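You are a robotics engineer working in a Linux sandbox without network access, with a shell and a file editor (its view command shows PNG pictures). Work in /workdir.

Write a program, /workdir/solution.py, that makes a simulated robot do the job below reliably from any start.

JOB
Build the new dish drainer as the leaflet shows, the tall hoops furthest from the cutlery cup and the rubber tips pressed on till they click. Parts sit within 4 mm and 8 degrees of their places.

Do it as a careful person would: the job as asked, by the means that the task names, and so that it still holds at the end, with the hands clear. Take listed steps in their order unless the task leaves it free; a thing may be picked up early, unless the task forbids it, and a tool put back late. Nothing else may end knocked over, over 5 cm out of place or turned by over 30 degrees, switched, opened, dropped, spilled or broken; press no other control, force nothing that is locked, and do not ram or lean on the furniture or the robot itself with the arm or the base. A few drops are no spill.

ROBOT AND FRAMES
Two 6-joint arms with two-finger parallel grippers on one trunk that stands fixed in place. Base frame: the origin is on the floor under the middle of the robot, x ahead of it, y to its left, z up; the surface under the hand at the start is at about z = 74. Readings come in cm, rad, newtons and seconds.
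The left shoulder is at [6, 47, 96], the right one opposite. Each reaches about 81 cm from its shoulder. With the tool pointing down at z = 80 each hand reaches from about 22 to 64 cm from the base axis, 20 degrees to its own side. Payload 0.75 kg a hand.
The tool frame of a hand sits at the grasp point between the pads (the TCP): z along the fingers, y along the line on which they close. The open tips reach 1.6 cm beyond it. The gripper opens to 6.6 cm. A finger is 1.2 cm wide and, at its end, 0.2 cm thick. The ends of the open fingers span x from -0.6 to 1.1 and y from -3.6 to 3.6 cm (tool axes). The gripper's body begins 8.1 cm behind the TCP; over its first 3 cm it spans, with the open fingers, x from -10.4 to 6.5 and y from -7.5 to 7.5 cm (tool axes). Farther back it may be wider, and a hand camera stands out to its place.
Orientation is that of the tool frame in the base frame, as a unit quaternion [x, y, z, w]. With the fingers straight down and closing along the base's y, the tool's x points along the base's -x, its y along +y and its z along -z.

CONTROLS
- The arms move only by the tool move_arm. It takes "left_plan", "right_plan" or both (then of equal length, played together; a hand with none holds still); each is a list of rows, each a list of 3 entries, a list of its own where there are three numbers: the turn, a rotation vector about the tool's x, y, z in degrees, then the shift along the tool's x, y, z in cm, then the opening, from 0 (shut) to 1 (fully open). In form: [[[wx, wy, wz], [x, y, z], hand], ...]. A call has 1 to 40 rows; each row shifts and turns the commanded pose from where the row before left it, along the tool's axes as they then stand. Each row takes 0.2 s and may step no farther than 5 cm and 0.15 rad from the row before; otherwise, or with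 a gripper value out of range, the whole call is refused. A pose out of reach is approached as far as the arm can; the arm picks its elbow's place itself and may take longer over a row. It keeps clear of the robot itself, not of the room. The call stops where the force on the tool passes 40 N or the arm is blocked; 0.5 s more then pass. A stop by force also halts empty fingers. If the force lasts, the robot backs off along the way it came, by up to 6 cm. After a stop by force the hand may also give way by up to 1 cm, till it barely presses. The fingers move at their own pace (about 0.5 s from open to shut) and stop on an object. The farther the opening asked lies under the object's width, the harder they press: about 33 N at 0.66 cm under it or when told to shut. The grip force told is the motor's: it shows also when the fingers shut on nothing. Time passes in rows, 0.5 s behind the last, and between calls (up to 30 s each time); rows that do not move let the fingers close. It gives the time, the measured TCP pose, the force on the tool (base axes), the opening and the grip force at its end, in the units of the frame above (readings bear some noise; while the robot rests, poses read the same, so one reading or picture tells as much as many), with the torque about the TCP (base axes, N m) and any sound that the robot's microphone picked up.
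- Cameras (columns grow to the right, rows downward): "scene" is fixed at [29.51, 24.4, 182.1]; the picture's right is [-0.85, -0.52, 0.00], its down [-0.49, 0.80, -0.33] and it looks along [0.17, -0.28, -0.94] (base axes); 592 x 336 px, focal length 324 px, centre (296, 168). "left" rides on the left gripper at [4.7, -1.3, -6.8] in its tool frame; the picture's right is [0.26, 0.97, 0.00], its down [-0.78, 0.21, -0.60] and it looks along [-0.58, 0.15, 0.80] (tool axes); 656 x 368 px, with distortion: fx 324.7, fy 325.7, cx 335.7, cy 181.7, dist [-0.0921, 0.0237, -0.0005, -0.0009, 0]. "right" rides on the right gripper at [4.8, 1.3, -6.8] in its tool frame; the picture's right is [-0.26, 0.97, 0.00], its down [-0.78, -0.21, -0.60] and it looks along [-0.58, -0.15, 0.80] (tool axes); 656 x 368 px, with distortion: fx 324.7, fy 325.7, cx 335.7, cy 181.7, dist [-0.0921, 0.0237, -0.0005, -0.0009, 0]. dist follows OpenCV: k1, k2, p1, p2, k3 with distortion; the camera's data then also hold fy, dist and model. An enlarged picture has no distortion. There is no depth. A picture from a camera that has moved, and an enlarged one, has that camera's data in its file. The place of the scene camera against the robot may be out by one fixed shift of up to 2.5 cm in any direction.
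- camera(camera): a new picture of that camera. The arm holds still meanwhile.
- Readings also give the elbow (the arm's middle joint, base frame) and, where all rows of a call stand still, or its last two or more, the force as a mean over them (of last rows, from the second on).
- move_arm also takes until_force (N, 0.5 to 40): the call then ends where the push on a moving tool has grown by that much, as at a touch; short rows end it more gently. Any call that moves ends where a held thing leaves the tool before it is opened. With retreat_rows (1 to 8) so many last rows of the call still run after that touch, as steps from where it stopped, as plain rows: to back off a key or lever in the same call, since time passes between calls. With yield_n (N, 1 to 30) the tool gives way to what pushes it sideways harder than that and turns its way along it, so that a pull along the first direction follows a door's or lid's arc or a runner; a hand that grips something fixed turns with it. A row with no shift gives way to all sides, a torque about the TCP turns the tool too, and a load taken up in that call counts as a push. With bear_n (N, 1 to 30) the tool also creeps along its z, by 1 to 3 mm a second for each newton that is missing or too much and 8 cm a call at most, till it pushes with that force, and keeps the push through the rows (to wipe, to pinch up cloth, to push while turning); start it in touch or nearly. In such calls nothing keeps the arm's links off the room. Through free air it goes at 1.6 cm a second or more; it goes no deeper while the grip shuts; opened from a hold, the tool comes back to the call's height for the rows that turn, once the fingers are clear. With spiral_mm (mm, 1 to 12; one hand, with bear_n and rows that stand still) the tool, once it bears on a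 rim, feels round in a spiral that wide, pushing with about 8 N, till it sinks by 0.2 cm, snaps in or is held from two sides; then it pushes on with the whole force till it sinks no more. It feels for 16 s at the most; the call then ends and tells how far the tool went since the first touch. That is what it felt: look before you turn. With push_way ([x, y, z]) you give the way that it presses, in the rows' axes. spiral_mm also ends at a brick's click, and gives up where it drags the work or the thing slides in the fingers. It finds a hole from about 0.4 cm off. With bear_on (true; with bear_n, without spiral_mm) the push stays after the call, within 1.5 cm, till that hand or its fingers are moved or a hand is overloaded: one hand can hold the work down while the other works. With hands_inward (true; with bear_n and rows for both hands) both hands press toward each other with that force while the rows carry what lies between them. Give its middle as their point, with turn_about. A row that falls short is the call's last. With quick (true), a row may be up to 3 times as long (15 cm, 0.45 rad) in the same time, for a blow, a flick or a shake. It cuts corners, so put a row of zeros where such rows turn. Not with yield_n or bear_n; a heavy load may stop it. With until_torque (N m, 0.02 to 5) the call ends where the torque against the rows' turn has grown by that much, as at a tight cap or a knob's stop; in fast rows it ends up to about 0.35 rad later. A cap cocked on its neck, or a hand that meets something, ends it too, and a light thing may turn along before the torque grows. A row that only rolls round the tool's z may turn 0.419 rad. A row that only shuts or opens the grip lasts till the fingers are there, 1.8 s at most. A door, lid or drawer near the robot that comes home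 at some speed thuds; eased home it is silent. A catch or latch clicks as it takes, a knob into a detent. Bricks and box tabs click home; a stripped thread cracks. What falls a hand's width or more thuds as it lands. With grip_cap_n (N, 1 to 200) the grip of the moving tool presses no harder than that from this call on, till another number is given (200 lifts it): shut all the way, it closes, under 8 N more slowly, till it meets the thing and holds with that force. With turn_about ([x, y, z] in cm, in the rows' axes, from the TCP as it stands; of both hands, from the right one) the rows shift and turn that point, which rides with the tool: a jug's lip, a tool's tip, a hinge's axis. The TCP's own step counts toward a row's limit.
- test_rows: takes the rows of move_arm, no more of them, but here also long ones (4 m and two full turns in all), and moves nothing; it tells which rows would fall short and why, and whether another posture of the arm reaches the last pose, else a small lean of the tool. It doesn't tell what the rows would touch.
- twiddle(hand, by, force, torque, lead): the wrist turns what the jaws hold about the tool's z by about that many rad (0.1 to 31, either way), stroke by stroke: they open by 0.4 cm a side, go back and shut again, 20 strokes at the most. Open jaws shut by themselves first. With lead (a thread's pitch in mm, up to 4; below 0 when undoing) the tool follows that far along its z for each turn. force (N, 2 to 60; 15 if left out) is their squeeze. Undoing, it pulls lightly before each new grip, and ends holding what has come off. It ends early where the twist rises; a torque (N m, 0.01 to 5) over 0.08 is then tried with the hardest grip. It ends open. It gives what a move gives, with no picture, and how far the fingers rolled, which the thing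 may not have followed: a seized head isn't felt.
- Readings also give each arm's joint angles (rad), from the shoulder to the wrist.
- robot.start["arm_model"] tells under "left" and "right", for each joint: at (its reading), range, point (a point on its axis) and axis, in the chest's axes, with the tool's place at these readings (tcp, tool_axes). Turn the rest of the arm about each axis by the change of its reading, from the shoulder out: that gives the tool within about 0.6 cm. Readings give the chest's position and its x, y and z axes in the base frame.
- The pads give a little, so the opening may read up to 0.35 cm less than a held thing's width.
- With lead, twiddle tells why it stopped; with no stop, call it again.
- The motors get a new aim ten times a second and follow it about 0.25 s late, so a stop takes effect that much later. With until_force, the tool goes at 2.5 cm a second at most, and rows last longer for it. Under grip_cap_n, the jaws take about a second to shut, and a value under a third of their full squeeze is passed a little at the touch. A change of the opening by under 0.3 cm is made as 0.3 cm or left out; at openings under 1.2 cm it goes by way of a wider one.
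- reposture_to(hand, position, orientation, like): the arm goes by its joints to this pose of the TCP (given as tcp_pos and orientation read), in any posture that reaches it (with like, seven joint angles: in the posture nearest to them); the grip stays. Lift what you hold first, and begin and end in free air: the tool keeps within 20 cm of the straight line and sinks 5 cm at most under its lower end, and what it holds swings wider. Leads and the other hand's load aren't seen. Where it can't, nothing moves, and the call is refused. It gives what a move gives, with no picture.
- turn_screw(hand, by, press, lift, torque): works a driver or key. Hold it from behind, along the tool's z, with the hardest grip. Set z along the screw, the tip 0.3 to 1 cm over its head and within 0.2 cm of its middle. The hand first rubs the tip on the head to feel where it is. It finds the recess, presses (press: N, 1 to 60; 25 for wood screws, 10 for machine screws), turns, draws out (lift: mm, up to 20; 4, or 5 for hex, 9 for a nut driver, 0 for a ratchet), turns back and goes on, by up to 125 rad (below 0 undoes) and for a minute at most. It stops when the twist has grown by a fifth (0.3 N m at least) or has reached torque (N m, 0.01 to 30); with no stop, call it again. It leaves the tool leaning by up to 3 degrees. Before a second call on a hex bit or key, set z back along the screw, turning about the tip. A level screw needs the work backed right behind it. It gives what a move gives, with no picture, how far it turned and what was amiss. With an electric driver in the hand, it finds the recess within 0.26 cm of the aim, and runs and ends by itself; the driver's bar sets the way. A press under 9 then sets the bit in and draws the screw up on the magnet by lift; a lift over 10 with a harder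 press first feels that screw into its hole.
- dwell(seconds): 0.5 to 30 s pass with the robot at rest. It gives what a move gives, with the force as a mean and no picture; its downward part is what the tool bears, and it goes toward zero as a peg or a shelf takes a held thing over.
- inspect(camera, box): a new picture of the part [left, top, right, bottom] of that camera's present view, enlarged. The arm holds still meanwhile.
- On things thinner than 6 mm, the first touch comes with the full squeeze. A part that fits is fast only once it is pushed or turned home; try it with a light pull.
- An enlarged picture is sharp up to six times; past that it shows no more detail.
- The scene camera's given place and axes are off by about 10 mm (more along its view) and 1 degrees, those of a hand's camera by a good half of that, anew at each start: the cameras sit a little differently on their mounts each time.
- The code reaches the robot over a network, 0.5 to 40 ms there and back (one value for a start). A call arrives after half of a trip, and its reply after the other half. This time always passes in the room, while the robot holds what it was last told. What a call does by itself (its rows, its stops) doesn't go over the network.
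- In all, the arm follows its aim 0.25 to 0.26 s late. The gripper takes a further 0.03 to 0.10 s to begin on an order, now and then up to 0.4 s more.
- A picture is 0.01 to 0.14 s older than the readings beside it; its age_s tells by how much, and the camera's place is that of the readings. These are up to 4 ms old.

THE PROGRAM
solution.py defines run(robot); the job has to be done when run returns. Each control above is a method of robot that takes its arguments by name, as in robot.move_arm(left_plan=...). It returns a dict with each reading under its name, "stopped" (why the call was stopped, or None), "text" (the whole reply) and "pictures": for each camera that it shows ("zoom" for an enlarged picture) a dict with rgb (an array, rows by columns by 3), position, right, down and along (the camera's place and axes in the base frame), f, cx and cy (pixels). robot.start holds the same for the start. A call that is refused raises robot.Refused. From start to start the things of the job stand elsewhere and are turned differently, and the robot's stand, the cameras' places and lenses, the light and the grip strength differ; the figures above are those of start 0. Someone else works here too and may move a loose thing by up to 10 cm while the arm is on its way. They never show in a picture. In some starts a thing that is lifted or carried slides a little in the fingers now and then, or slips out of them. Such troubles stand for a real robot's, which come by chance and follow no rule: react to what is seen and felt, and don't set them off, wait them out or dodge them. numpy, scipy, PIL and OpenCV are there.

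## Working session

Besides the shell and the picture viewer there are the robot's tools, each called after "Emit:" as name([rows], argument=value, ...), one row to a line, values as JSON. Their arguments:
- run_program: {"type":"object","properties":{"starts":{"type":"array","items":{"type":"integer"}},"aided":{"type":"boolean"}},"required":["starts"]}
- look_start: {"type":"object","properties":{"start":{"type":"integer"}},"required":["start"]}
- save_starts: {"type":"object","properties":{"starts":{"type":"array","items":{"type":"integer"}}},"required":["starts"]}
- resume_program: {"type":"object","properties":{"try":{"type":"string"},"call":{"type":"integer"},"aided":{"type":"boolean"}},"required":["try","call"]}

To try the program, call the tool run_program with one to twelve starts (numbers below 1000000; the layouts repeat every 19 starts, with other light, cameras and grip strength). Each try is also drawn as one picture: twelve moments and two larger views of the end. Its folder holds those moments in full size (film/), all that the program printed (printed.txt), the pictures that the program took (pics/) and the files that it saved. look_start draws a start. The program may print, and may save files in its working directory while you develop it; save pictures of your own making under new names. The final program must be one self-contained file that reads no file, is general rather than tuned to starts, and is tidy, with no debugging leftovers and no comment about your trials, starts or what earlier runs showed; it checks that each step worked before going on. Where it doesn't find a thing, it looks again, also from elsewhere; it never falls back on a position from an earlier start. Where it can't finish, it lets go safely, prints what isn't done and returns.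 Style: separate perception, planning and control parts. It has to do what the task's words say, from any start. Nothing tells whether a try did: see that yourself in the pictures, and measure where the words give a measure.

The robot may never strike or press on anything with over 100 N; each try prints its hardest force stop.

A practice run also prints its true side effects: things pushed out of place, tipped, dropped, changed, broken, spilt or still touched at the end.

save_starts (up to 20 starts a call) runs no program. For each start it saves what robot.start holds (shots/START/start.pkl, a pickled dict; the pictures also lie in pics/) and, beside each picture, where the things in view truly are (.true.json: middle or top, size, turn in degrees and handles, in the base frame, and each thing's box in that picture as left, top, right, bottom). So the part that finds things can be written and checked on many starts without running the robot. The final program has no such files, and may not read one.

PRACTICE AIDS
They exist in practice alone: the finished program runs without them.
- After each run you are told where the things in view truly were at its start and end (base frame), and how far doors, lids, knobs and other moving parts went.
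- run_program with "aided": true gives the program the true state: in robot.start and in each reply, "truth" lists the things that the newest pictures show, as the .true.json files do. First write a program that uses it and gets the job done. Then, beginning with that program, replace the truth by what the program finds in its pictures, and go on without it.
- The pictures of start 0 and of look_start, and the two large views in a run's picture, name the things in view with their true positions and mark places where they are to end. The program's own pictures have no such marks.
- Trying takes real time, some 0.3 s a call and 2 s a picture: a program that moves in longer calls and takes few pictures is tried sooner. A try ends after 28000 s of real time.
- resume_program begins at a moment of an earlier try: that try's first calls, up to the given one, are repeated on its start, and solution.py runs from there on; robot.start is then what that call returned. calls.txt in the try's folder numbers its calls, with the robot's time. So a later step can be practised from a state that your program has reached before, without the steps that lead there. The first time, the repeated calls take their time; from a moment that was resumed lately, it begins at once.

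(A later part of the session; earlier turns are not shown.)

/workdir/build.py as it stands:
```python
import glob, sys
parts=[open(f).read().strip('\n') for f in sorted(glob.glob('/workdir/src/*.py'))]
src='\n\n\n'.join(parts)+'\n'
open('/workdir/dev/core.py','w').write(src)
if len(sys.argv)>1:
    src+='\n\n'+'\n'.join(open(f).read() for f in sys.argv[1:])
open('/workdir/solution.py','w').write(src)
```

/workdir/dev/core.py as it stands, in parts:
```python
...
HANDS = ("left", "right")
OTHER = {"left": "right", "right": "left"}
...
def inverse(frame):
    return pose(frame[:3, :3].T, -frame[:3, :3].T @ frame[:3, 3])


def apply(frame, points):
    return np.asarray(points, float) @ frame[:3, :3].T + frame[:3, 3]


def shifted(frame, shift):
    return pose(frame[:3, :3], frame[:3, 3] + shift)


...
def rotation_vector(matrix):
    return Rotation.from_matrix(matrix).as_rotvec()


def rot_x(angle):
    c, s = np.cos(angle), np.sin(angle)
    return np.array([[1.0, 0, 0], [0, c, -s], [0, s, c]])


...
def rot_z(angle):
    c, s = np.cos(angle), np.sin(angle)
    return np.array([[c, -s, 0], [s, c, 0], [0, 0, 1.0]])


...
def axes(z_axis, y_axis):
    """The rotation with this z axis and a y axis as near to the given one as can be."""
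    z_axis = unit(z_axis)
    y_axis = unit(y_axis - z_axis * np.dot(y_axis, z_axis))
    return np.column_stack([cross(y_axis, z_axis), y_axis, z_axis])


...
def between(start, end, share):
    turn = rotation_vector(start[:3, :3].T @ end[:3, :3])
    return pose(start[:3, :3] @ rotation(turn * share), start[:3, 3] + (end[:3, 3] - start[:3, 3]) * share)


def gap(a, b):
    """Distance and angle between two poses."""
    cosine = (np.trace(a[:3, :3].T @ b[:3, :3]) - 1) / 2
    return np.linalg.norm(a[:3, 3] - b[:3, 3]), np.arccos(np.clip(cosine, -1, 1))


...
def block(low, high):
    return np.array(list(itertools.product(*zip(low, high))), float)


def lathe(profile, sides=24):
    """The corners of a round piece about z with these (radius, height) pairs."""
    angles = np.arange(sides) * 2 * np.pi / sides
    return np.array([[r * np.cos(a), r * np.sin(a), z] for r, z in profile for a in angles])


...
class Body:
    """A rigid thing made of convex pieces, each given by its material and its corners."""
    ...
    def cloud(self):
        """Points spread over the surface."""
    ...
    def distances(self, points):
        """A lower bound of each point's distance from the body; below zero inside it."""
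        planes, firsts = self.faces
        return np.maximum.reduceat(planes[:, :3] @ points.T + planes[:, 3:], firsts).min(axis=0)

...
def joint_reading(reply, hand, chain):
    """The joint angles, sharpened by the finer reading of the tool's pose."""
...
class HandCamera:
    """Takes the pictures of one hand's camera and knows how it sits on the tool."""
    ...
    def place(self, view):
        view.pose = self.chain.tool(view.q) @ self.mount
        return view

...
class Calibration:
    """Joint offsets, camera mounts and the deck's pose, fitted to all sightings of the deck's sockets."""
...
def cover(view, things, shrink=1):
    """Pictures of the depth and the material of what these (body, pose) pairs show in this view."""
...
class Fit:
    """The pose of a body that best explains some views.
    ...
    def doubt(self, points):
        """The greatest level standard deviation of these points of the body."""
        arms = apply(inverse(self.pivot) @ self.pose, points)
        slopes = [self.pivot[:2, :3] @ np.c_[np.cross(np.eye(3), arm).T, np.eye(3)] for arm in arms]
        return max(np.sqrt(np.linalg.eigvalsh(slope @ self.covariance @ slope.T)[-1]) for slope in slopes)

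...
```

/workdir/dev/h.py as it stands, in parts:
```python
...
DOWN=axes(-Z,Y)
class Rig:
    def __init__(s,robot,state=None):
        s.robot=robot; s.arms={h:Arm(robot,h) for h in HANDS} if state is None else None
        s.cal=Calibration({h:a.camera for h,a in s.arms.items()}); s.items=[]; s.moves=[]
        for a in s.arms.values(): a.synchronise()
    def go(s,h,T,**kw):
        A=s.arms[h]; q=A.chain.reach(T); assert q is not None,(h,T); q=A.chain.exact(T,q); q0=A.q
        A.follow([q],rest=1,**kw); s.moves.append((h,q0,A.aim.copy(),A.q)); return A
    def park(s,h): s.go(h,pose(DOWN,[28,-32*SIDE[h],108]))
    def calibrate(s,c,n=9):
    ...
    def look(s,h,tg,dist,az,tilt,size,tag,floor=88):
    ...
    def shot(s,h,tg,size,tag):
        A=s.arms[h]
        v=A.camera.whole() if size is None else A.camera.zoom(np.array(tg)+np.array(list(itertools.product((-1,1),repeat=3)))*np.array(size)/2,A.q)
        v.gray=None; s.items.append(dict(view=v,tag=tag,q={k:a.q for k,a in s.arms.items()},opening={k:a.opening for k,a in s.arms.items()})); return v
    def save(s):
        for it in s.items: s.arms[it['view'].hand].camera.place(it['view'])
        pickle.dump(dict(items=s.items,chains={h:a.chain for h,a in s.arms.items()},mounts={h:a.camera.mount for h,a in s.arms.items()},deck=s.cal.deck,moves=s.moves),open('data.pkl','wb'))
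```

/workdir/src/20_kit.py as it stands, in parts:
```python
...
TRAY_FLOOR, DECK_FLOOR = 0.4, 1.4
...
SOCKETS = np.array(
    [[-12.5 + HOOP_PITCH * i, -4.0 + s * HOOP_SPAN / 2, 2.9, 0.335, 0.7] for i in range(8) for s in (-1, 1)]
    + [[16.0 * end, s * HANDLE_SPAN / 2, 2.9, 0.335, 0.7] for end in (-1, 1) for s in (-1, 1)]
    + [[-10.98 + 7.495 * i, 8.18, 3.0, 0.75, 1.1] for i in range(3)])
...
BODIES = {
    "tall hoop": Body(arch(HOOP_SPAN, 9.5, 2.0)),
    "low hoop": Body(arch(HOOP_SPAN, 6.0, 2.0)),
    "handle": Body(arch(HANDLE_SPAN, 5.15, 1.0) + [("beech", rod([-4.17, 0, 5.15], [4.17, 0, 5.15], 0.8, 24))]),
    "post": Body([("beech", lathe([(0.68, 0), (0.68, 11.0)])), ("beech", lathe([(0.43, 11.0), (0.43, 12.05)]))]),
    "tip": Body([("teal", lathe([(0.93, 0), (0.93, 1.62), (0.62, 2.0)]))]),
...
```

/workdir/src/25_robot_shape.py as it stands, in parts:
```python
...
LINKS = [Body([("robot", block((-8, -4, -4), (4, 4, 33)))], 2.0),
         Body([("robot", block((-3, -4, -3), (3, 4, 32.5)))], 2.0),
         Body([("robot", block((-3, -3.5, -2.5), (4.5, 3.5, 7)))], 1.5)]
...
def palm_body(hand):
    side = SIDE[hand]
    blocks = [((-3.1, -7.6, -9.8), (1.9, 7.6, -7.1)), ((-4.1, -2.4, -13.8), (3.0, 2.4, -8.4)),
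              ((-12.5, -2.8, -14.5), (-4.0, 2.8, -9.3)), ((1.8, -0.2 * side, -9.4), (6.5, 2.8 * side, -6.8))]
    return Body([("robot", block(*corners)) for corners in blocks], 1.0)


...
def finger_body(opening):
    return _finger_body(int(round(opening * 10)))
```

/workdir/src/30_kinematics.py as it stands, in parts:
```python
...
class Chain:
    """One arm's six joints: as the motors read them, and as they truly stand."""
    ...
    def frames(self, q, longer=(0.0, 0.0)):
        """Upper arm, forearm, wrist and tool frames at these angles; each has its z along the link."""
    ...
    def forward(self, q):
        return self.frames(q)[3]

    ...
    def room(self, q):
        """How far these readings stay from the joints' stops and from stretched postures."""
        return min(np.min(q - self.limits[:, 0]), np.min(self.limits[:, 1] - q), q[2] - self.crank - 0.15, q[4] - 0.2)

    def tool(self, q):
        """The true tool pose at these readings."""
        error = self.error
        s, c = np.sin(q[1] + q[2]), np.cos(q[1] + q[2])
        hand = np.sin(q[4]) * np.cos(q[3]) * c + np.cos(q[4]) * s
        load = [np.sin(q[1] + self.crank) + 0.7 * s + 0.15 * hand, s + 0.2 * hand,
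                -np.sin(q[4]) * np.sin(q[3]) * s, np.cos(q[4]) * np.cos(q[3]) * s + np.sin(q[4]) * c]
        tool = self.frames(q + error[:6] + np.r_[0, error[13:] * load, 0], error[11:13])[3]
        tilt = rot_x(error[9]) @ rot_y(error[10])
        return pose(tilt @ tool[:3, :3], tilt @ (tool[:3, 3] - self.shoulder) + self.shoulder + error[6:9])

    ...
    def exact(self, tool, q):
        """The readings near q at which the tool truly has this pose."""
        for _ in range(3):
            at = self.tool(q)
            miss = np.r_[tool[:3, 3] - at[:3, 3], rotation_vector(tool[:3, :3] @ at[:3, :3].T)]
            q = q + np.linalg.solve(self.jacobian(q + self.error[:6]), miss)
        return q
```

View /workdir/view/t.png

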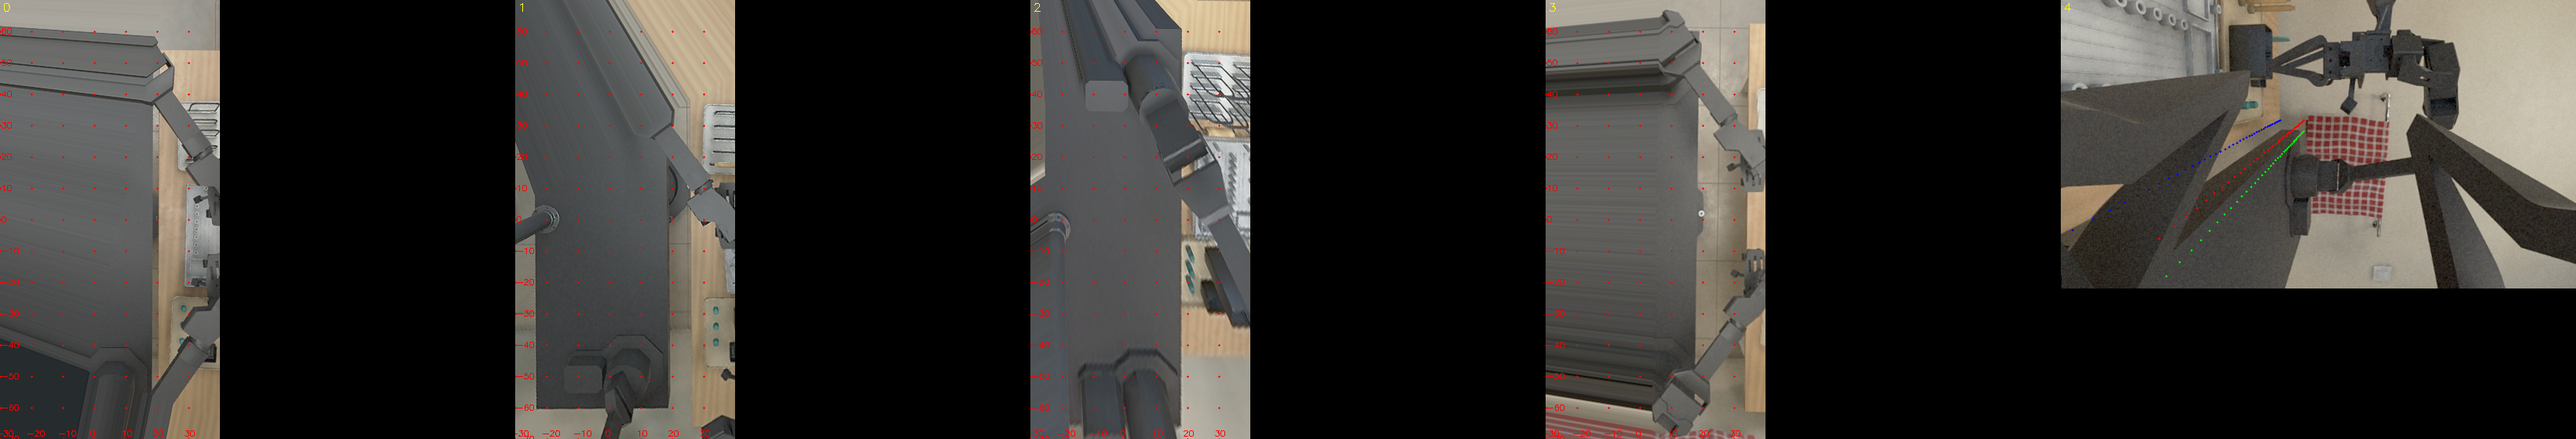

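```bash
cd /workdir
cat >> src/20_kit.py <<'E'
CUP_SEAT, DISH_SEAT = (11.03, -4.5), (11.03, 6.8)


def frame_walls(seat, length, top):
    half = np.array([3.18, length / 2])
    return [("deck", block((*(seat + low), DECK_FLOOR), (*(seat + high), top)))
            for side in (-1, 1) for way in np.eye(2)
            for low, high in [(-half * (1 - way) + side * way * (half - 0.33), half * (1 - way) + side * way * half)]]


DECK = Body([("deck", lathe([(r, DECK_FLOOR), (r, 3.0)], 12) + [u, v, 0]) for u, v, _, _, r in SOCKETS]
            + frame_walls(CUP_SEAT, 11.75, 2.6) + frame_walls(DISH_SEAT, 7.7, 2.25))
DECK_PLATE = Body([("deck", block((-17.5, -12, 0), (17.5, 12, 2.0)))])
LEAFLET = Body([("deck", np.vstack([block((-27, 14, 0), (27, 45, 0)), block((-27, 24, 32), (27, 45, 32))]))])
E
cat >> src/25_robot_shape.py <<'E'


PLATFORM = Body([("robot", block((-25, -60, 60), (18, 60, 83.3)))])


def arm_things(hand, chain, q, opening):
    """The (body, pose) pairs of an arm at these readings, from the upper arm to the fingers."""
    tool = chain.tool(q)
    return [*zip(LINKS, chain.frames(q + chain.error[:6])), (palm_body(hand), tool), (finger_body(opening), tool)]
E
python - <<'E'
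s=open('/workdir/src/30_kinematics.py').read()
a=s.index("    def tool(self, q):"); b=s.index("        tilt = rot_x(error[9])")
s=s[:a]+'''    def load(self, q):
        """How the arm's weight bears on each joint; about 1 with the links beyond it level."""
        s, c = np.sin(q[1] + q[2]), np.cos(q[1] + q[2])
        hand = np.sin(q[4]) * np.cos(q[3]) * c + np.cos(q[4]) * s
        return np.array([0, np.sin(q[1] + self.crank) + 0.7 * s + 0.15 * hand, s + 0.2 * hand,
                         -np.sin(q[4]) * np.sin(q[3]) * s, np.cos(q[4]) * np.cos(q[3]) * s + np.sin(q[4]) * c, 0])

    def tool(self, q):
        """The true tool pose at these readings."""
        error = self.error
        tool = self.frames(q + error[:6] + np.r_[0, error[13:], 0] * self.load(q), error[11:13])[3]
'''+s[b:]
open('/workdir/src/30_kinematics.py','w').write(s)
E
cat > src/50_world.py <<'E'
# ======================================================================================
# Planning: what is where, and free ways through it
# ======================================================================================
class Part:
    """One part of the kit: lying loose, held by an arm, or put in its place."""

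    def __init__(self, kind, frame):
        self.kind, self.body = kind, BODIES[kind]
        self.holder, self.placed = None, False
        self.relative = frame

    @property
    def pose(self):
        return self.relative if self.holder is None else self.holder.tool @ self.relative

    def set(self, frame):
        self.relative = frame if self.holder is None else inverse(self.holder.tool) @ frame

    def pass_to(self, holder):
        frame = self.pose
        self.holder = holder
        self.set(frame)


class World:
    def __init__(self, arms, calibration):
        self.arms, self.calibration = arms, calibration
        self.parts = []
        self.unknown = []

    @property
    def deck(self):
        return self.calibration.deck

    @property
    def table(self):
        return self.calibration.table

    def held_by(self, arm):
        return next((part for part in self.parts if part.holder is arm), None)

    def things(self, without=()):
        """The (body, pose) pairs of the parts and the deck's fittings."""
        parts = [(part.body, part.pose) for part in self.parts if part not in without]
        return parts + [(DECK, self.deck)] * bool(self.calibration.stays)

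    def sight_blockers(self, arm, q, without=()):
        """All that shows in this arm's camera when it stands at readings q."""
        other = self.arms[OTHER[arm.hand]]
        return (self.things(without) + [(finger_body(arm.opening), arm.chain.tool(q))]
                + arm_things(other.hand, other.chain, other.q, other.opening))


class Space:
    """What one arm, and the part that it may carry, has to keep clear of."""

    # Room to be left in addition by the three links, the palm, the fingers and a carried part.
    EXTRA = (1.0, 1.0, 0.8, 0.6, 0.0, 0.0)

    def __init__(self, world, arm, without=(), other=True, carried=None):
        self.arm, self.carried, self.floor = arm, carried, world.table + TRAY_FLOOR
        things = world.things([*without, world.held_by(arm)])
        if other:
            other = world.arms[OTHER[arm.hand]]
            things += arm_things(other.hand, other.chain, other.q, other.opening)
        self.clouds = [apply(frame, body.cloud) for body, frame in things]
        self.lows = np.array([cloud.min(axis=0) for cloud in self.clouds]).reshape(-1, 3)
        self.highs = np.array([cloud.max(axis=0) for cloud in self.clouds]).reshape(-1, 3)
        solids = [(PLATFORM, np.eye(4)), *world.unknown]
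        if world.calibration.stays:
            solids += [(DECK_PLATE, world.deck), (LEAFLET, world.deck)]
        self.solids = [(body, inverse(frame)) for body, frame in solids]

    def clearance(self, q, opening, enough=2.5):
        things = arm_things(self.arm.hand, self.arm.chain, q, opening)
        if self.carried is not None:
            things.append((self.carried[0], things[-1][1] @ self.carried[1]))
        placed = [apply(frame, body.corners) for body, frame in things]
        ends = np.vstack(placed[2:])
        least = min(enough, ends[:, 2].min() - self.floor,
                    *(body.distances(apply(back, ends)).min() for body, back in self.solids))
        if things[1][0].distances(apply(inverse(things[1][1]), placed[3])).min() < 1.0:
            return -1.0
        for (body, frame), corners, extra in zip(things, placed, self.EXTRA):
            near = np.all((self.lows < corners.max(axis=0) + least + extra)
                          & (self.highs > corners.min(axis=0) - least - extra), axis=1)
            if least > 0 and near.any():
                points = np.vstack([self.clouds[k] for k in np.nonzero(near)[0]])
                least = body.clearance(frame, points, least + extra) - extra
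        return least

    def passable(self, start, end, opening, need):
        count = int(np.sum(abs(end - start) * [60, 60, 50, 25, 30, 13]) / 3.5) + 1
        shares = sorted(np.arange(1, count + 1) / count, key=lambda share: abs(share - 0.5))
        return all(self.clearance(start + (end - start) * share, opening, need + 0.01) >= need for share in shares)

    def route(self, start, end, opening):
        """Joint waypoints from start to end that keep clear, or None."""
        need = 0.85 * min(self.clearance(start, opening), self.clearance(end, opening)) - 0.05
        if self.passable(start, end, opening, need):
            return [end]
        random = np.random.default_rng(0)
        for attempt in range(240):
            size = 0.15 + attempt / 300
            ways = [q + size * ([0, -1, 0, 0, 0, 0] + random.normal(size=6) * [0.4, 0.3, 0.6, 0.2, 0.5, 0.2] * (attempt > 0))
                    for q in ([start, end] if attempt % 3 < 2 else [start + (end - start) * random.uniform()])]
            if all(self.arm.chain.room(q) > 0.05 and self.clearance(q, opening) >= need for q in ways):
                if all(self.passable(a, b, opening, need) for a, b in zip([start, *ways], [*ways, end])):
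                    return [*ways, end]
        return None
E
cat > src/70_arm.py <<'E'
# ======================================================================================
# Control: one arm
# ======================================================================================
FULL_OPENING = 6.6


class Arm:
    """Drives one arm by its joints, making up for their sag and friction."""

    SAG = np.array([0, 0.015, 0.010, 0.011, 0.007, 0])
    FRICTION = np.array([0.0045, 0.001, 0.0072, 0.0028, 0.0016, 0.0055])
    LOADED_FRICTION = np.array([0, 0.0095, 0, 0, 0, 0])

    def __init__(self, robot, hand):
        self.robot, self.hand = robot, hand
        self.chain = Chain(hand, robot.start)
        self.camera = HandCamera(robot, hand, self.chain)
        self.read(robot.start)
        self.trim, self.way = np.zeros(6), np.zeros(6)
        self.aim = self._aim_for(self.q)
        self.jaws = 1.0
        self.in_step = False

    def read(self, reply):
        self.reply = reply
        self.q = joint_reading(reply, self.hand, self.chain)
        self.opening = reply[self.hand + "_opening"]

    @property
    def tool(self):
        return self.chain.tool(self.q)

    def _aim_for(self, q):
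        """The command that brings the joints to q, each coming the way it last went."""
        load = self.chain.load(q)
        return q - self.SAG * load + self.way * (self.FRICTION + self.LOADED_FRICTION * abs(load)) + self.trim

    def _rows(self, aim, pace):
        """Rows that take the command to these joint angles."""
        count = 1
        while True:
            poses = [self.chain.forward(self.aim + (aim - self.aim) * k / count) for k in range(count + 1)]
            steps = [inverse(a) @ b for a, b in zip(poses, poses[1:])]
            worst = max(np.max(np.divide(gap(np.eye(4), step), (4.8, 0.145))) for step in steps) / pace
            if worst <= 1:
                self.aim = aim
                return [[np.degrees(rotation_vector(step[:3, :3])).tolist(), step[:3, 3].tolist(), self.jaws]
                        for step in steps]
            count = max(count + 1, int(count * worst))

    def _play(self, rows, **options):
        """Tells whether all rows were played."""
        for first in range(0, len(rows), 40):
            self.read(self.robot.move_arm(**{self.hand + "_plan": rows[first:first + 40]}, **options))
            if self.reply["stopped"]:
                self.way[:] = 0
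                self.aim, self.in_step = self._aim_for(self.q), False
                return False
        return True

    def _still(self, count):
        return [[[0, 0, 0], [0, 0, 0], self.jaws]] * count

    def synchronise(self):
        """Makes the robot's command the same as the one kept here. Needs free air."""
        tool = self.chain.forward(self.aim)
        self.read(self.robot.reposture_to(hand=self.hand, position=tool[:3, 3].tolist(),
                                          orientation=Rotation.from_matrix(tool[:3, :3]).as_quat().tolist(),
                                          like=np.insert(self.aim, 2, 0).tolist()))
        self.in_step = True

    def follow(self, path, pace=1.0, pause=0, learn=0.0, **options):
        """Goes through these joint readings, with pause rows of rest at each. Tells whether it got through."""
        rows, last = [], self.q
        for q in path:
            self.way = np.clip((q - last) / 0.0015, -1, 1)
            rows += self._rows(self._aim_for(q), pace) + self._still(pause)
            last = q
        if not self._play(rows, **options):
            return False
        self.trim = np.clip(self.trim + learn * (last - self.q), -0.02, 0.02)
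        return True

    def readings_for(self, tool):
        return self.chain.exact(tool, self.q)

    def glide(self, tool, speed=6.0, learn=0.0, **options):
        """Goes to this pose along a straight line."""
        start, path = self.tool, [self.q]
        count = int(max(np.divide(gap(start, tool), (1.0, 0.08)))) + 1
        for k in range(1, count + 1):
            path.append(self.chain.exact(between(start, tool, k / count), path[-1]))
        return self.follow(path[1:], speed / 24, learn=learn, **options)

    def miss(self, tool, points):
        """By how much these points of the tool would have to move for it to be at this pose."""
        return apply(tool, points) - apply(self.tool, points)

    def settle(self, tool, points, tolerance, weights=(1, 1, 0.4), tries=6):
        """Brings these points of the tool within tolerance of their places. Gives the miss that is left."""
        for _ in range(tries):
            if np.linalg.norm(self.miss(tool, points) * weights, axis=1).max() < tolerance:
                break
            self.follow([self.readings_for(tool)], learn=0.5)
        return np.linalg.norm(self.miss(tool, points) * weights, axis=1).max()

    def set_jaws(self, opening, **options):
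        """Opens or shuts the jaws to this width."""
        self.jaws = float(np.clip(opening / FULL_OPENING, 0, 1))
        return self._play(self._still(1), **options)
E
python build.py
python - <<'E'
s=open('/workdir/dev/h.py').read()
s=s.replace("A.follow([q],rest=1,**kw)","A.follow([q],pause=1,**kw)")
s=s.replace("""        s.robot=robot; s.arms={h:Arm(robot,h) for h in HANDS} if state is None else None
        s.cal=Calibration({h:a.camera for h,a in s.arms.items()}); s.items=[]; s.moves=[]
""","""        s.robot=robot; s.arms={h:Arm(robot,h) for h in HANDS}
        s.cal=Calibration({h:a.camera for h,a in s.arms.items()}); s.items=[]; s.moves=[]; s.world=World(s.arms,s.cal)
""")
s=s.replace("v.gray=None; s.items","s.items").replace("        for it in s.items: s.arms[it['view'].hand].camera.place(it['view'])","        for it in s.items: s.arms[it['view'].hand].camera.place(it['view']); it['view'].gray=None; it['view'].tones={}")
open('/workdir/dev/h.py','w').write(s)
E
cat > solution.py <<'E'
import sys; sys.path.insert(0,'/workdir/dev')
from h import *
def run(robot):
    sys.stdout=open('log.txt','w',buffering=1)
    R=Rig(robot); R.calibrate([41,-3,75.5]); D=R.cal.deck; W=R.world; L=R.arms['left']; O=R.arms['right']
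    r=np.radians
    try:
        part=Part('tall hoop',pose(rot_z(.008),[34.86,31.42,74.4])); W.parts.append(part)
        G=part.pose@pose(DOWN,[0,0,9.5+.3])
        L.set_jaws(2.0); R.go('left',shifted(G,[0,0,8])); L.glide(shifted(G,[0,0,2.5])); print('settle',L.settle(shifted(G,[0,0,2.5]),[[0,0,0]],.08))
        L.glide(G,3); print('at',L.miss(G,[[0,0,0]]),L.settle(G,[[0,0,0]],.1))
        L.set_jaws(0); print('closed',L.opening,L.reply['left_gripper_force'],L.miss(G,[[0,0,0]])); part.pass_to(L)
        L.glide(shifted(L.tool,[0,0,8])); print(L.opening)
        feet=np.array([[4.5,0,0],[-4.5,0,0]])
        seat=D@pose(rot_z(np.pi/2),[-12.5,-4,3.0])
        def observe():
            vs=[];oth=[]
            for az,tilt in((60,55),(115,55)):
                R.look('right',apply(part.pose,[0,0,4]),24,r(az),r(tilt),[11,2,11],'hover',82); v=R.items[-1]['view']; vs.append(v); oth.append(cover(v,W.sight_blockers(O,O.q,[part])))
            f=Fit(vs,oth,part.body,part.pose,L.tool,[.06,.06,.03,.3,.1,.3]); print('fit',f.step[:3]*57.3,f.step[3:],f.count,round(f.quality,2),round(f.doubt(feet),3),(apply(f.pose,feet)-apply(part.pose,feet)).ravel()); part.set(f.pose)
        def tool_at(h,d=(0,0)): return shifted(seat,[d[0],d[1],h])@inverse(part.relative)
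        R.go('left',tool_at(7),pace=.6); L.glide(tool_at(1.5)); observe()
        keys=apply(part.relative,feet)
        def fz(): return L.reply['left_contact_force']
        for d in((0,0),(0,0),(.15,0),(0,.15),(-.25,0),(0,-.25),(.35,0),(0,.35)):
            L.glide(tool_at(.5,d),3); e=L.settle(tool_at(.3,d),keys,.05); print('try',d,'settled',round(e,3),L.reply['clock'])
            for h in(-.3,-1.0,-1.9):
                L.glide(tool_at(h,d),3); print('   ',h,'feet',(apply(inverse(seat)@part.pose,feet)-feet).ravel(),fz(),L.reply['stopped'],L.opening)
            R.shot('right',apply(seat,[0,0,3]),[11,2,11],'in')
            L.glide(tool_at(1.5),4); observe()
        L.glide(tool_at(.5),3); L.settle(tool_at(.3),keys,.05); L.glide(tool_at(-1.9),3); L.set_jaws(2); part.pass_to(None); L.glide(shifted(L.tool,[0,0,6])); 
        R.park('left'); observe(); print('final',inverse(D)@part.pose)
        # is the deck loose?
        O.set_jaws(0); T=D@pose(axes(-Z,Y),[11,-4.5,2.0+1.7]); R.go('right',shifted(T,[0,0,8])); O.glide(T); O.settle(T,[[0,0,0]],.1)
        for k in range(6):
            O.glide(shifted(T,[4.5+.7*k,0,0]),3); print('push',O.tool[:3,3]-T[:3,3],O.reply['right_contact_force'])
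        O.glide(shifted(T,[3,0,0])); O.glide(shifted(T,[3,0,8]))
    finally: R.save()
E
```

```text
(no output)
```

Emit:
run_program(starts=[5])

```text
start 5: the program ran to its end; ended at 281 s after 204 calls; force stops 0; side effects: none; picture: runs/013_start5/film.png
truly, at the start (base frame, cm): drainer deck middle [40.9, -3.0, 75.5], turned -91.0 degrees; tall plate hoop middle [50.0, 40.0, 79.3], turned -90.0 degrees; tall plate hoop middle [34.7, 31.3, 79.3], turned -90.0 degrees; tall plate hoop middle [50.1, 31.4, 79.3], turned -90.0 degrees; tall plate hoop middle [34.6, 39.9, 79.3], turned -90.0 degrees; low saucer hoop middle [50.0, 35.7, 77.6], turned -90.0 degrees; low saucer hoop middle [34.7, 27.0, 77.6], turned -90.0 degrees; low saucer hoop middle [50.1, 27.1, 77.6], turned -90.0 degrees; low saucer hoop middle [34.6, 35.6, 77.6], turned -90.0 degrees; beech drainer handle middle [50.1, 22.8, 77.4], turned -90.0 degrees; beech drainer handle middle [34.7, 22.7, 77.4], turned -90.0 degrees; beech glass post middle [52.2, -28.9, 80.4], turned -93.0 degrees; beech glass post middle [51.9, -34.4, 80.4], turned -93.0 degrees; beech glass post middle [51.7, -39.9, 80.4], turned -93.0 degrees; black cutlery cup middle [39.8, -30.3, 78.4], turned -93.0 degrees; teal cutlery divider middle [44.7, -42.6, 79.3], turned -93.0 degrees
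truly, at the end (base frame, cm): drainer deck middle [41.9, -2.5, 75.5], turned -89.0 degrees; tall plate hoop middle [50.0, 40.0, 79.3], turned -90.0 degrees; tall plate hoop middle [37.6, 9.9, 80.3], turned -89.0 degrees; tall plate hoop middle [50.1, 31.4, 79.3], turned -90.0 degrees; low saucer hoop middle [50.0, 35.7, 77.6], turned -90.0 degrees; low saucer hoop middle [34.7, 27.0, 77.6], turned -90.0 degrees; low saucer hoop middle [50.1, 27.1, 77.6], turned -90.0 degrees; low saucer hoop middle [34.6, 35.6, 77.6], turned -90.0 degrees; beech drainer handle middle [50.1, 22.8, 77.4], turned -90.0 degrees; beech drainer handle middle [34.7, 22.7, 77.4], turned -90.0 degrees; beech glass post middle [52.2, -28.9, 80.4], turned -93.0 degrees; beech glass post middle [51.9, -34.4, 80.4], turned -93.0 degrees; beech glass post middle [51.7, -39.9, 80.4], turned -93.0 degrees; black cutlery cup middle [39.8, -30.3, 78.4], turned -93.0 degrees; teal cutlery divider middle [44.7, -42.6, 79.3], turned -93.0 degrees; black sponge dish middle [35.7, -42.1, 75.7], turned -93.0 degrees
```

```bash
cd /workdir; grep -v '^cal' runs/013_start5/log.txt; tail -5 runs/013_start5/printed.txt
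```

```text
[array([41.13, -2.87, -1.59])] 74.00225461308659 [array([ 0.4 ,  0.25,  0.27, -1.73, -0.38,  1.43]), array([ 1.38,  0.1 , -0.11, -3.67, -0.7 , -4.07])]
settle 0.0656973918018469
at [[ 0.11  0.   -0.01]] 0.08018654282624943
closed 0.27 23.2 [[ 0.1  -0.04 -0.09]]
0.27
fit [ 0.94 -0.2   0.03] [0.09 0.15 0.01] 352 0.97 0.026 [-0.06 -0.02  0.   -0.06 -0.01 -0.03]
try (0, 0) settled 0.04 117.2
    -0.3 feet [ 0.07  0.02 -0.29  0.07  0.03 -0.31] [0.6, -0.1, 4.4] None 0.27
    -1.0 feet [-0.05  0.08 -1.06 -0.05  0.09 -1.05] [-1.1, 0.5, 2.8] None 0.27
    -1.9 feet [ 0.04 -0.05 -1.67  0.04 -0.05 -1.67] [-0.6, 0.5, 7.6] None 0.27
fit [-0.08 -0.47 -0.11] [-0.01 -0.07 -0.21] 348 0.96 0.025 [ 0.1  -0.05  0.24  0.1  -0.06  0.17]
try (0, 0) settled 0.046 132.9
    -0.3 feet [-0.04  0.07 -0.47 -0.04  0.06 -0.46] [-1.2, 2.6, 2.5] None 0.27
    -1.0 feet [-0.06  0.1  -1.06 -0.06  0.1  -1.04] [1.9, 0.6, 2.6] None 0.27
    -1.9 feet [-0.   -0.23 -1.47 -0.   -0.23 -1.49] [0.1, 0.8, 9.2] None 0.27
fit [ 0.98 -0.86 -0.27] [-0.07  0.01 -0.25] 348 0.97 0.025 [ 0.21 -0.14  0.32  0.21 -0.19  0.18]
try (0.15, 0) settled 0.041 146.6
    -0.3 feet [ 0.12 -0.04 -0.3   0.12  0.02 -0.3 ] [0.1, -0.9, 4.0] None 0.25
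    -1.0 feet [ 0.08  0.16 -1.12  0.08  0.17 -1.07] [-1.3, 1.9, 2.7] None 0.25
    -1.9 feet [ 0.17 -0.35 -1.36  0.17 -0.34 -1.4 ] [2.6, -3.7, 10.4] None 0.23
fit [ 0.02 -0.5  -0.  ] [ 0.07  0.05 -0.03] 346 0.97 0.025 [ 0.01  0.05  0.07  0.01  0.05 -0.01]
try (0, 0.15) settled 0.067 163.3
    -0.3 feet [-0.03  0.19 -0.32 -0.03  0.21 -0.3 ] [0.0, 0.8, 3.2] None 0.23
    -1.0 feet [-0.03  0.18 -1.   -0.03  0.2  -0.98] [0.7, -0.1, 3.5] None 0.23
    -1.9 feet [ 0.05 -0.18 -1.39  0.05 -0.17 -1.41] [0.7, -3.1, 9.4] None 0.21
fit [ 0.52 -0.78  0.03] [-0.02 -0.06 -0.02] 344 0.96 0.025 [ 0.15 -0.15  0.08  0.15 -0.15 -0.04]
try (-0.25, 0) settled 0.064 180.0
    -0.3 feet [-0.02 -0.04 -0.24 -0.02  0.01 -0.31] [0.9, -2.7, 3.6] None 0.21
    -1.0 feet [-0.19  0.02 -0.99 -0.19  0.04 -0.99] [2.1, 0.3, 3.6] None 0.21
    -1.9 feet [ 0.04 -0.26 -1.39  0.04 -0.27 -1.45] [2.3, -1.0, 6.8] None 0.21
fit [ 0.49 -0.52  0.09] [-0.03  0.05 -0.02] 344 0.96 0.025 [ 0.12 -0.04  0.06  0.12 -0.03 -0.02]
try (0, -0.25) settled 0.072 196.7
    -0.3 feet [ 0.04 -0.22 -0.31  0.04 -0.22 -0.34] [0.5, 0.5, 2.7] None 0.19
    -1.0 feet [ 0.04 -0.24 -0.94  0.04 -0.23 -0.97] [0.9, -0.8, 2.7] None 0.19
    -1.9 feet [ 0.12 -0.44 -1.41  0.12 -0.45 -1.48] [3.4, -3.8, 9.4] None 0.19
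fit [-0.46 -0.64 -0.06] [ 0.01  0.01 -0.07] 341 0.97 0.025 [0.1  0.08 0.12 0.1  0.08 0.02]
try (0.35, 0) settled 0.198 213.3
    -0.3 feet [ 0.46 -0.27  0.23  0.46 -0.27  0.18] [0.4, 0.1, 8.2] None 0.19
    -1.0 feet [ 0.55 -0.78  0.18  0.55 -0.73  0.03] [0.9, -3.2, 13.8] None 0.17
    -1.9 feet [ 0.19 -0.32 -1.45  0.19 -0.31 -1.48] [-5.4, 2.8, 7.7] None 0.17
fit [-0.3  -0.13  0.02] [ 0.04 -0.03 -0.11] 339 0.94 0.025 [-0.01  0.01  0.12 -0.01  0.01  0.1 ]
try (0, 0.35) settled 0.13 230.8
    -0.3 feet [ 0.04  0.29 -0.28  0.04  0.29 -0.31] [0.4, -2.5, 2.6] None 0.15
    -1.0 feet [ 0.03  0.38 -0.91  0.03  0.39 -0.92] [0.0, -1.9, 3.7] None 0.15
    -1.9 feet [ 0.04  0.28 -1.41  0.04  0.27 -1.44] [-0.9, 2.3, 8.7] None 0.15
fit [ 2.34 -0.24  0.15] [ 0.03 -0.08 -0.03] 338 0.96 0.026 [ 0.01 -0.45  0.06  0.01 -0.45  0.02]
fit [-0.42 -0.18  0.06] [ 0.03 -0.    0.  ] 334 0.95 0.028 [ 0.05  0.22 -0.13  0.05  0.23 -0.15]
final [[  0.    -1.     0.   -12.49]
 [  1.     0.    -0.    -3.97]
 [  0.     0.     1.     1.45]
 [  0.     0.     0.     1.  ]]
push [ 4.49 -0.06 -0.04] [-9.3, -7.1, 2.4]
push [ 5.23 -0.08  0.05] [-9.2, -6.5, 3.3]
push [ 5.41 -0.04  0.07] [-14.2, -9.4, 6.2]
push [6.   0.24 0.15] [-15.9, -10.0, 7.6]
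push [6.5  0.46 0.21] [-17.1, -10.3, 8.5]
push [7.05 0.65 0.27] [-12.9, -6.7, 13.5]
```

```bash
cd /workdir && ls -la . src dev && wc -l src/*.py dev/*.py
```

```text
.:
total 56
drwxr-xr-x  9 agent agent 4096 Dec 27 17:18 .
drwxr-xr-x 22 root  root  4096 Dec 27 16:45 ..
-rw-r--r--  1 agent agent  302 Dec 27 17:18 build.py
drwxr-xr-x  3 agent agent 4096 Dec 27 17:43 dev
-rw-r--r--  1 agent agent  749 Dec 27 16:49 mont.py
drwxr-xr-x  2 agent agent 4096 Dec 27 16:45 pics
drwxr-xr-x 15 agent agent 4096 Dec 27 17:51 runs
drwxr-xr-x 21 agent agent 4096 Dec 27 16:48 shots
-rw-r--r--  1 agent agent 2792 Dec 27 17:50 solution.py
drwxr-xr-x  2 agent agent 4096 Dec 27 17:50 src
drwxr-xr-x  3 agent agent 4096 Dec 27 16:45 start0
-rw-r--r--  1 agent agent  652 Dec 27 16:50 tile.py
drwxr-xr-x  2 agent agent 4096 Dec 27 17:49 view

dev:
total 88
drwxr-xr-x 3 agent agent  4096 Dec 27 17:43 .
drwxr-xr-x 9 agent agent  4096 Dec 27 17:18 ..
drwxr-xr-x 2 agent agent  4096 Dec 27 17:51 __pycache__
-rw-r--r-- 1 agent agent  5482 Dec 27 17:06 base.py
-rw-r--r-- 1 agent agent 51687 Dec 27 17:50 core.py
-rw-r--r-- 1 agent agent  2706 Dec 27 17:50 h.py
-rw-r--r-- 1 agent agent  4234 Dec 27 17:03 rings.py
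-rw-r--r-- 1 agent agent  2297 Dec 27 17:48 vw.py

src:
total 84
drwxr-xr-x 2 agent agent  4096 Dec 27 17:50 .
drwxr-xr-x 9 agent agent  4096 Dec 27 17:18 ..
-rw-r--r-- 1 agent agent   578 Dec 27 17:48 00_head.py
-rw-r--r-- 1 agent agent  2737 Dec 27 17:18 10_geometry.py
-rw-r--r-- 1 agent agent  3261 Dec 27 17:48 15_body.py
-rw-r--r-- 1 agent agent  2640 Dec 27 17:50 20_kit.py
-rw-r--r-- 1 agent agent  1809 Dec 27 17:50 25_robot_shape.py
-rw-r--r-- 1 agent agent  5103 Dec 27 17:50 30_kinematics.py
-rw-r--r-- 1 agent agent  5672 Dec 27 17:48 40_view.py
-rw-r--r-- 1 agent agent 10254 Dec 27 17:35 42_calib.py
-rw-r--r-- 1 agent agent  9332 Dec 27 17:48 44_fit.py
-rw-r--r-- 1 agent agent  5300 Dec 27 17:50 50_world.py
-rw-r--r-- 1 agent agent  4981 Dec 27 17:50 70_arm.py
    22 src/00_head.py
    94 src/10_geometry.py
    65 src/15_body.py
    45 src/20_kit.py
    39 src/25_robot_shape.py
    97 src/30_kinematics.py
   116 src/40_view.py
   203 src/42_calib.py
   162 src/44_fit.py
   110 src/50_world.py
   110 src/70_arm.py
    99 dev/base.py
  1083 dev/core.py
    42 dev/h.py
    74 dev/rings.py
    41 dev/vw.py
  2402 total
```

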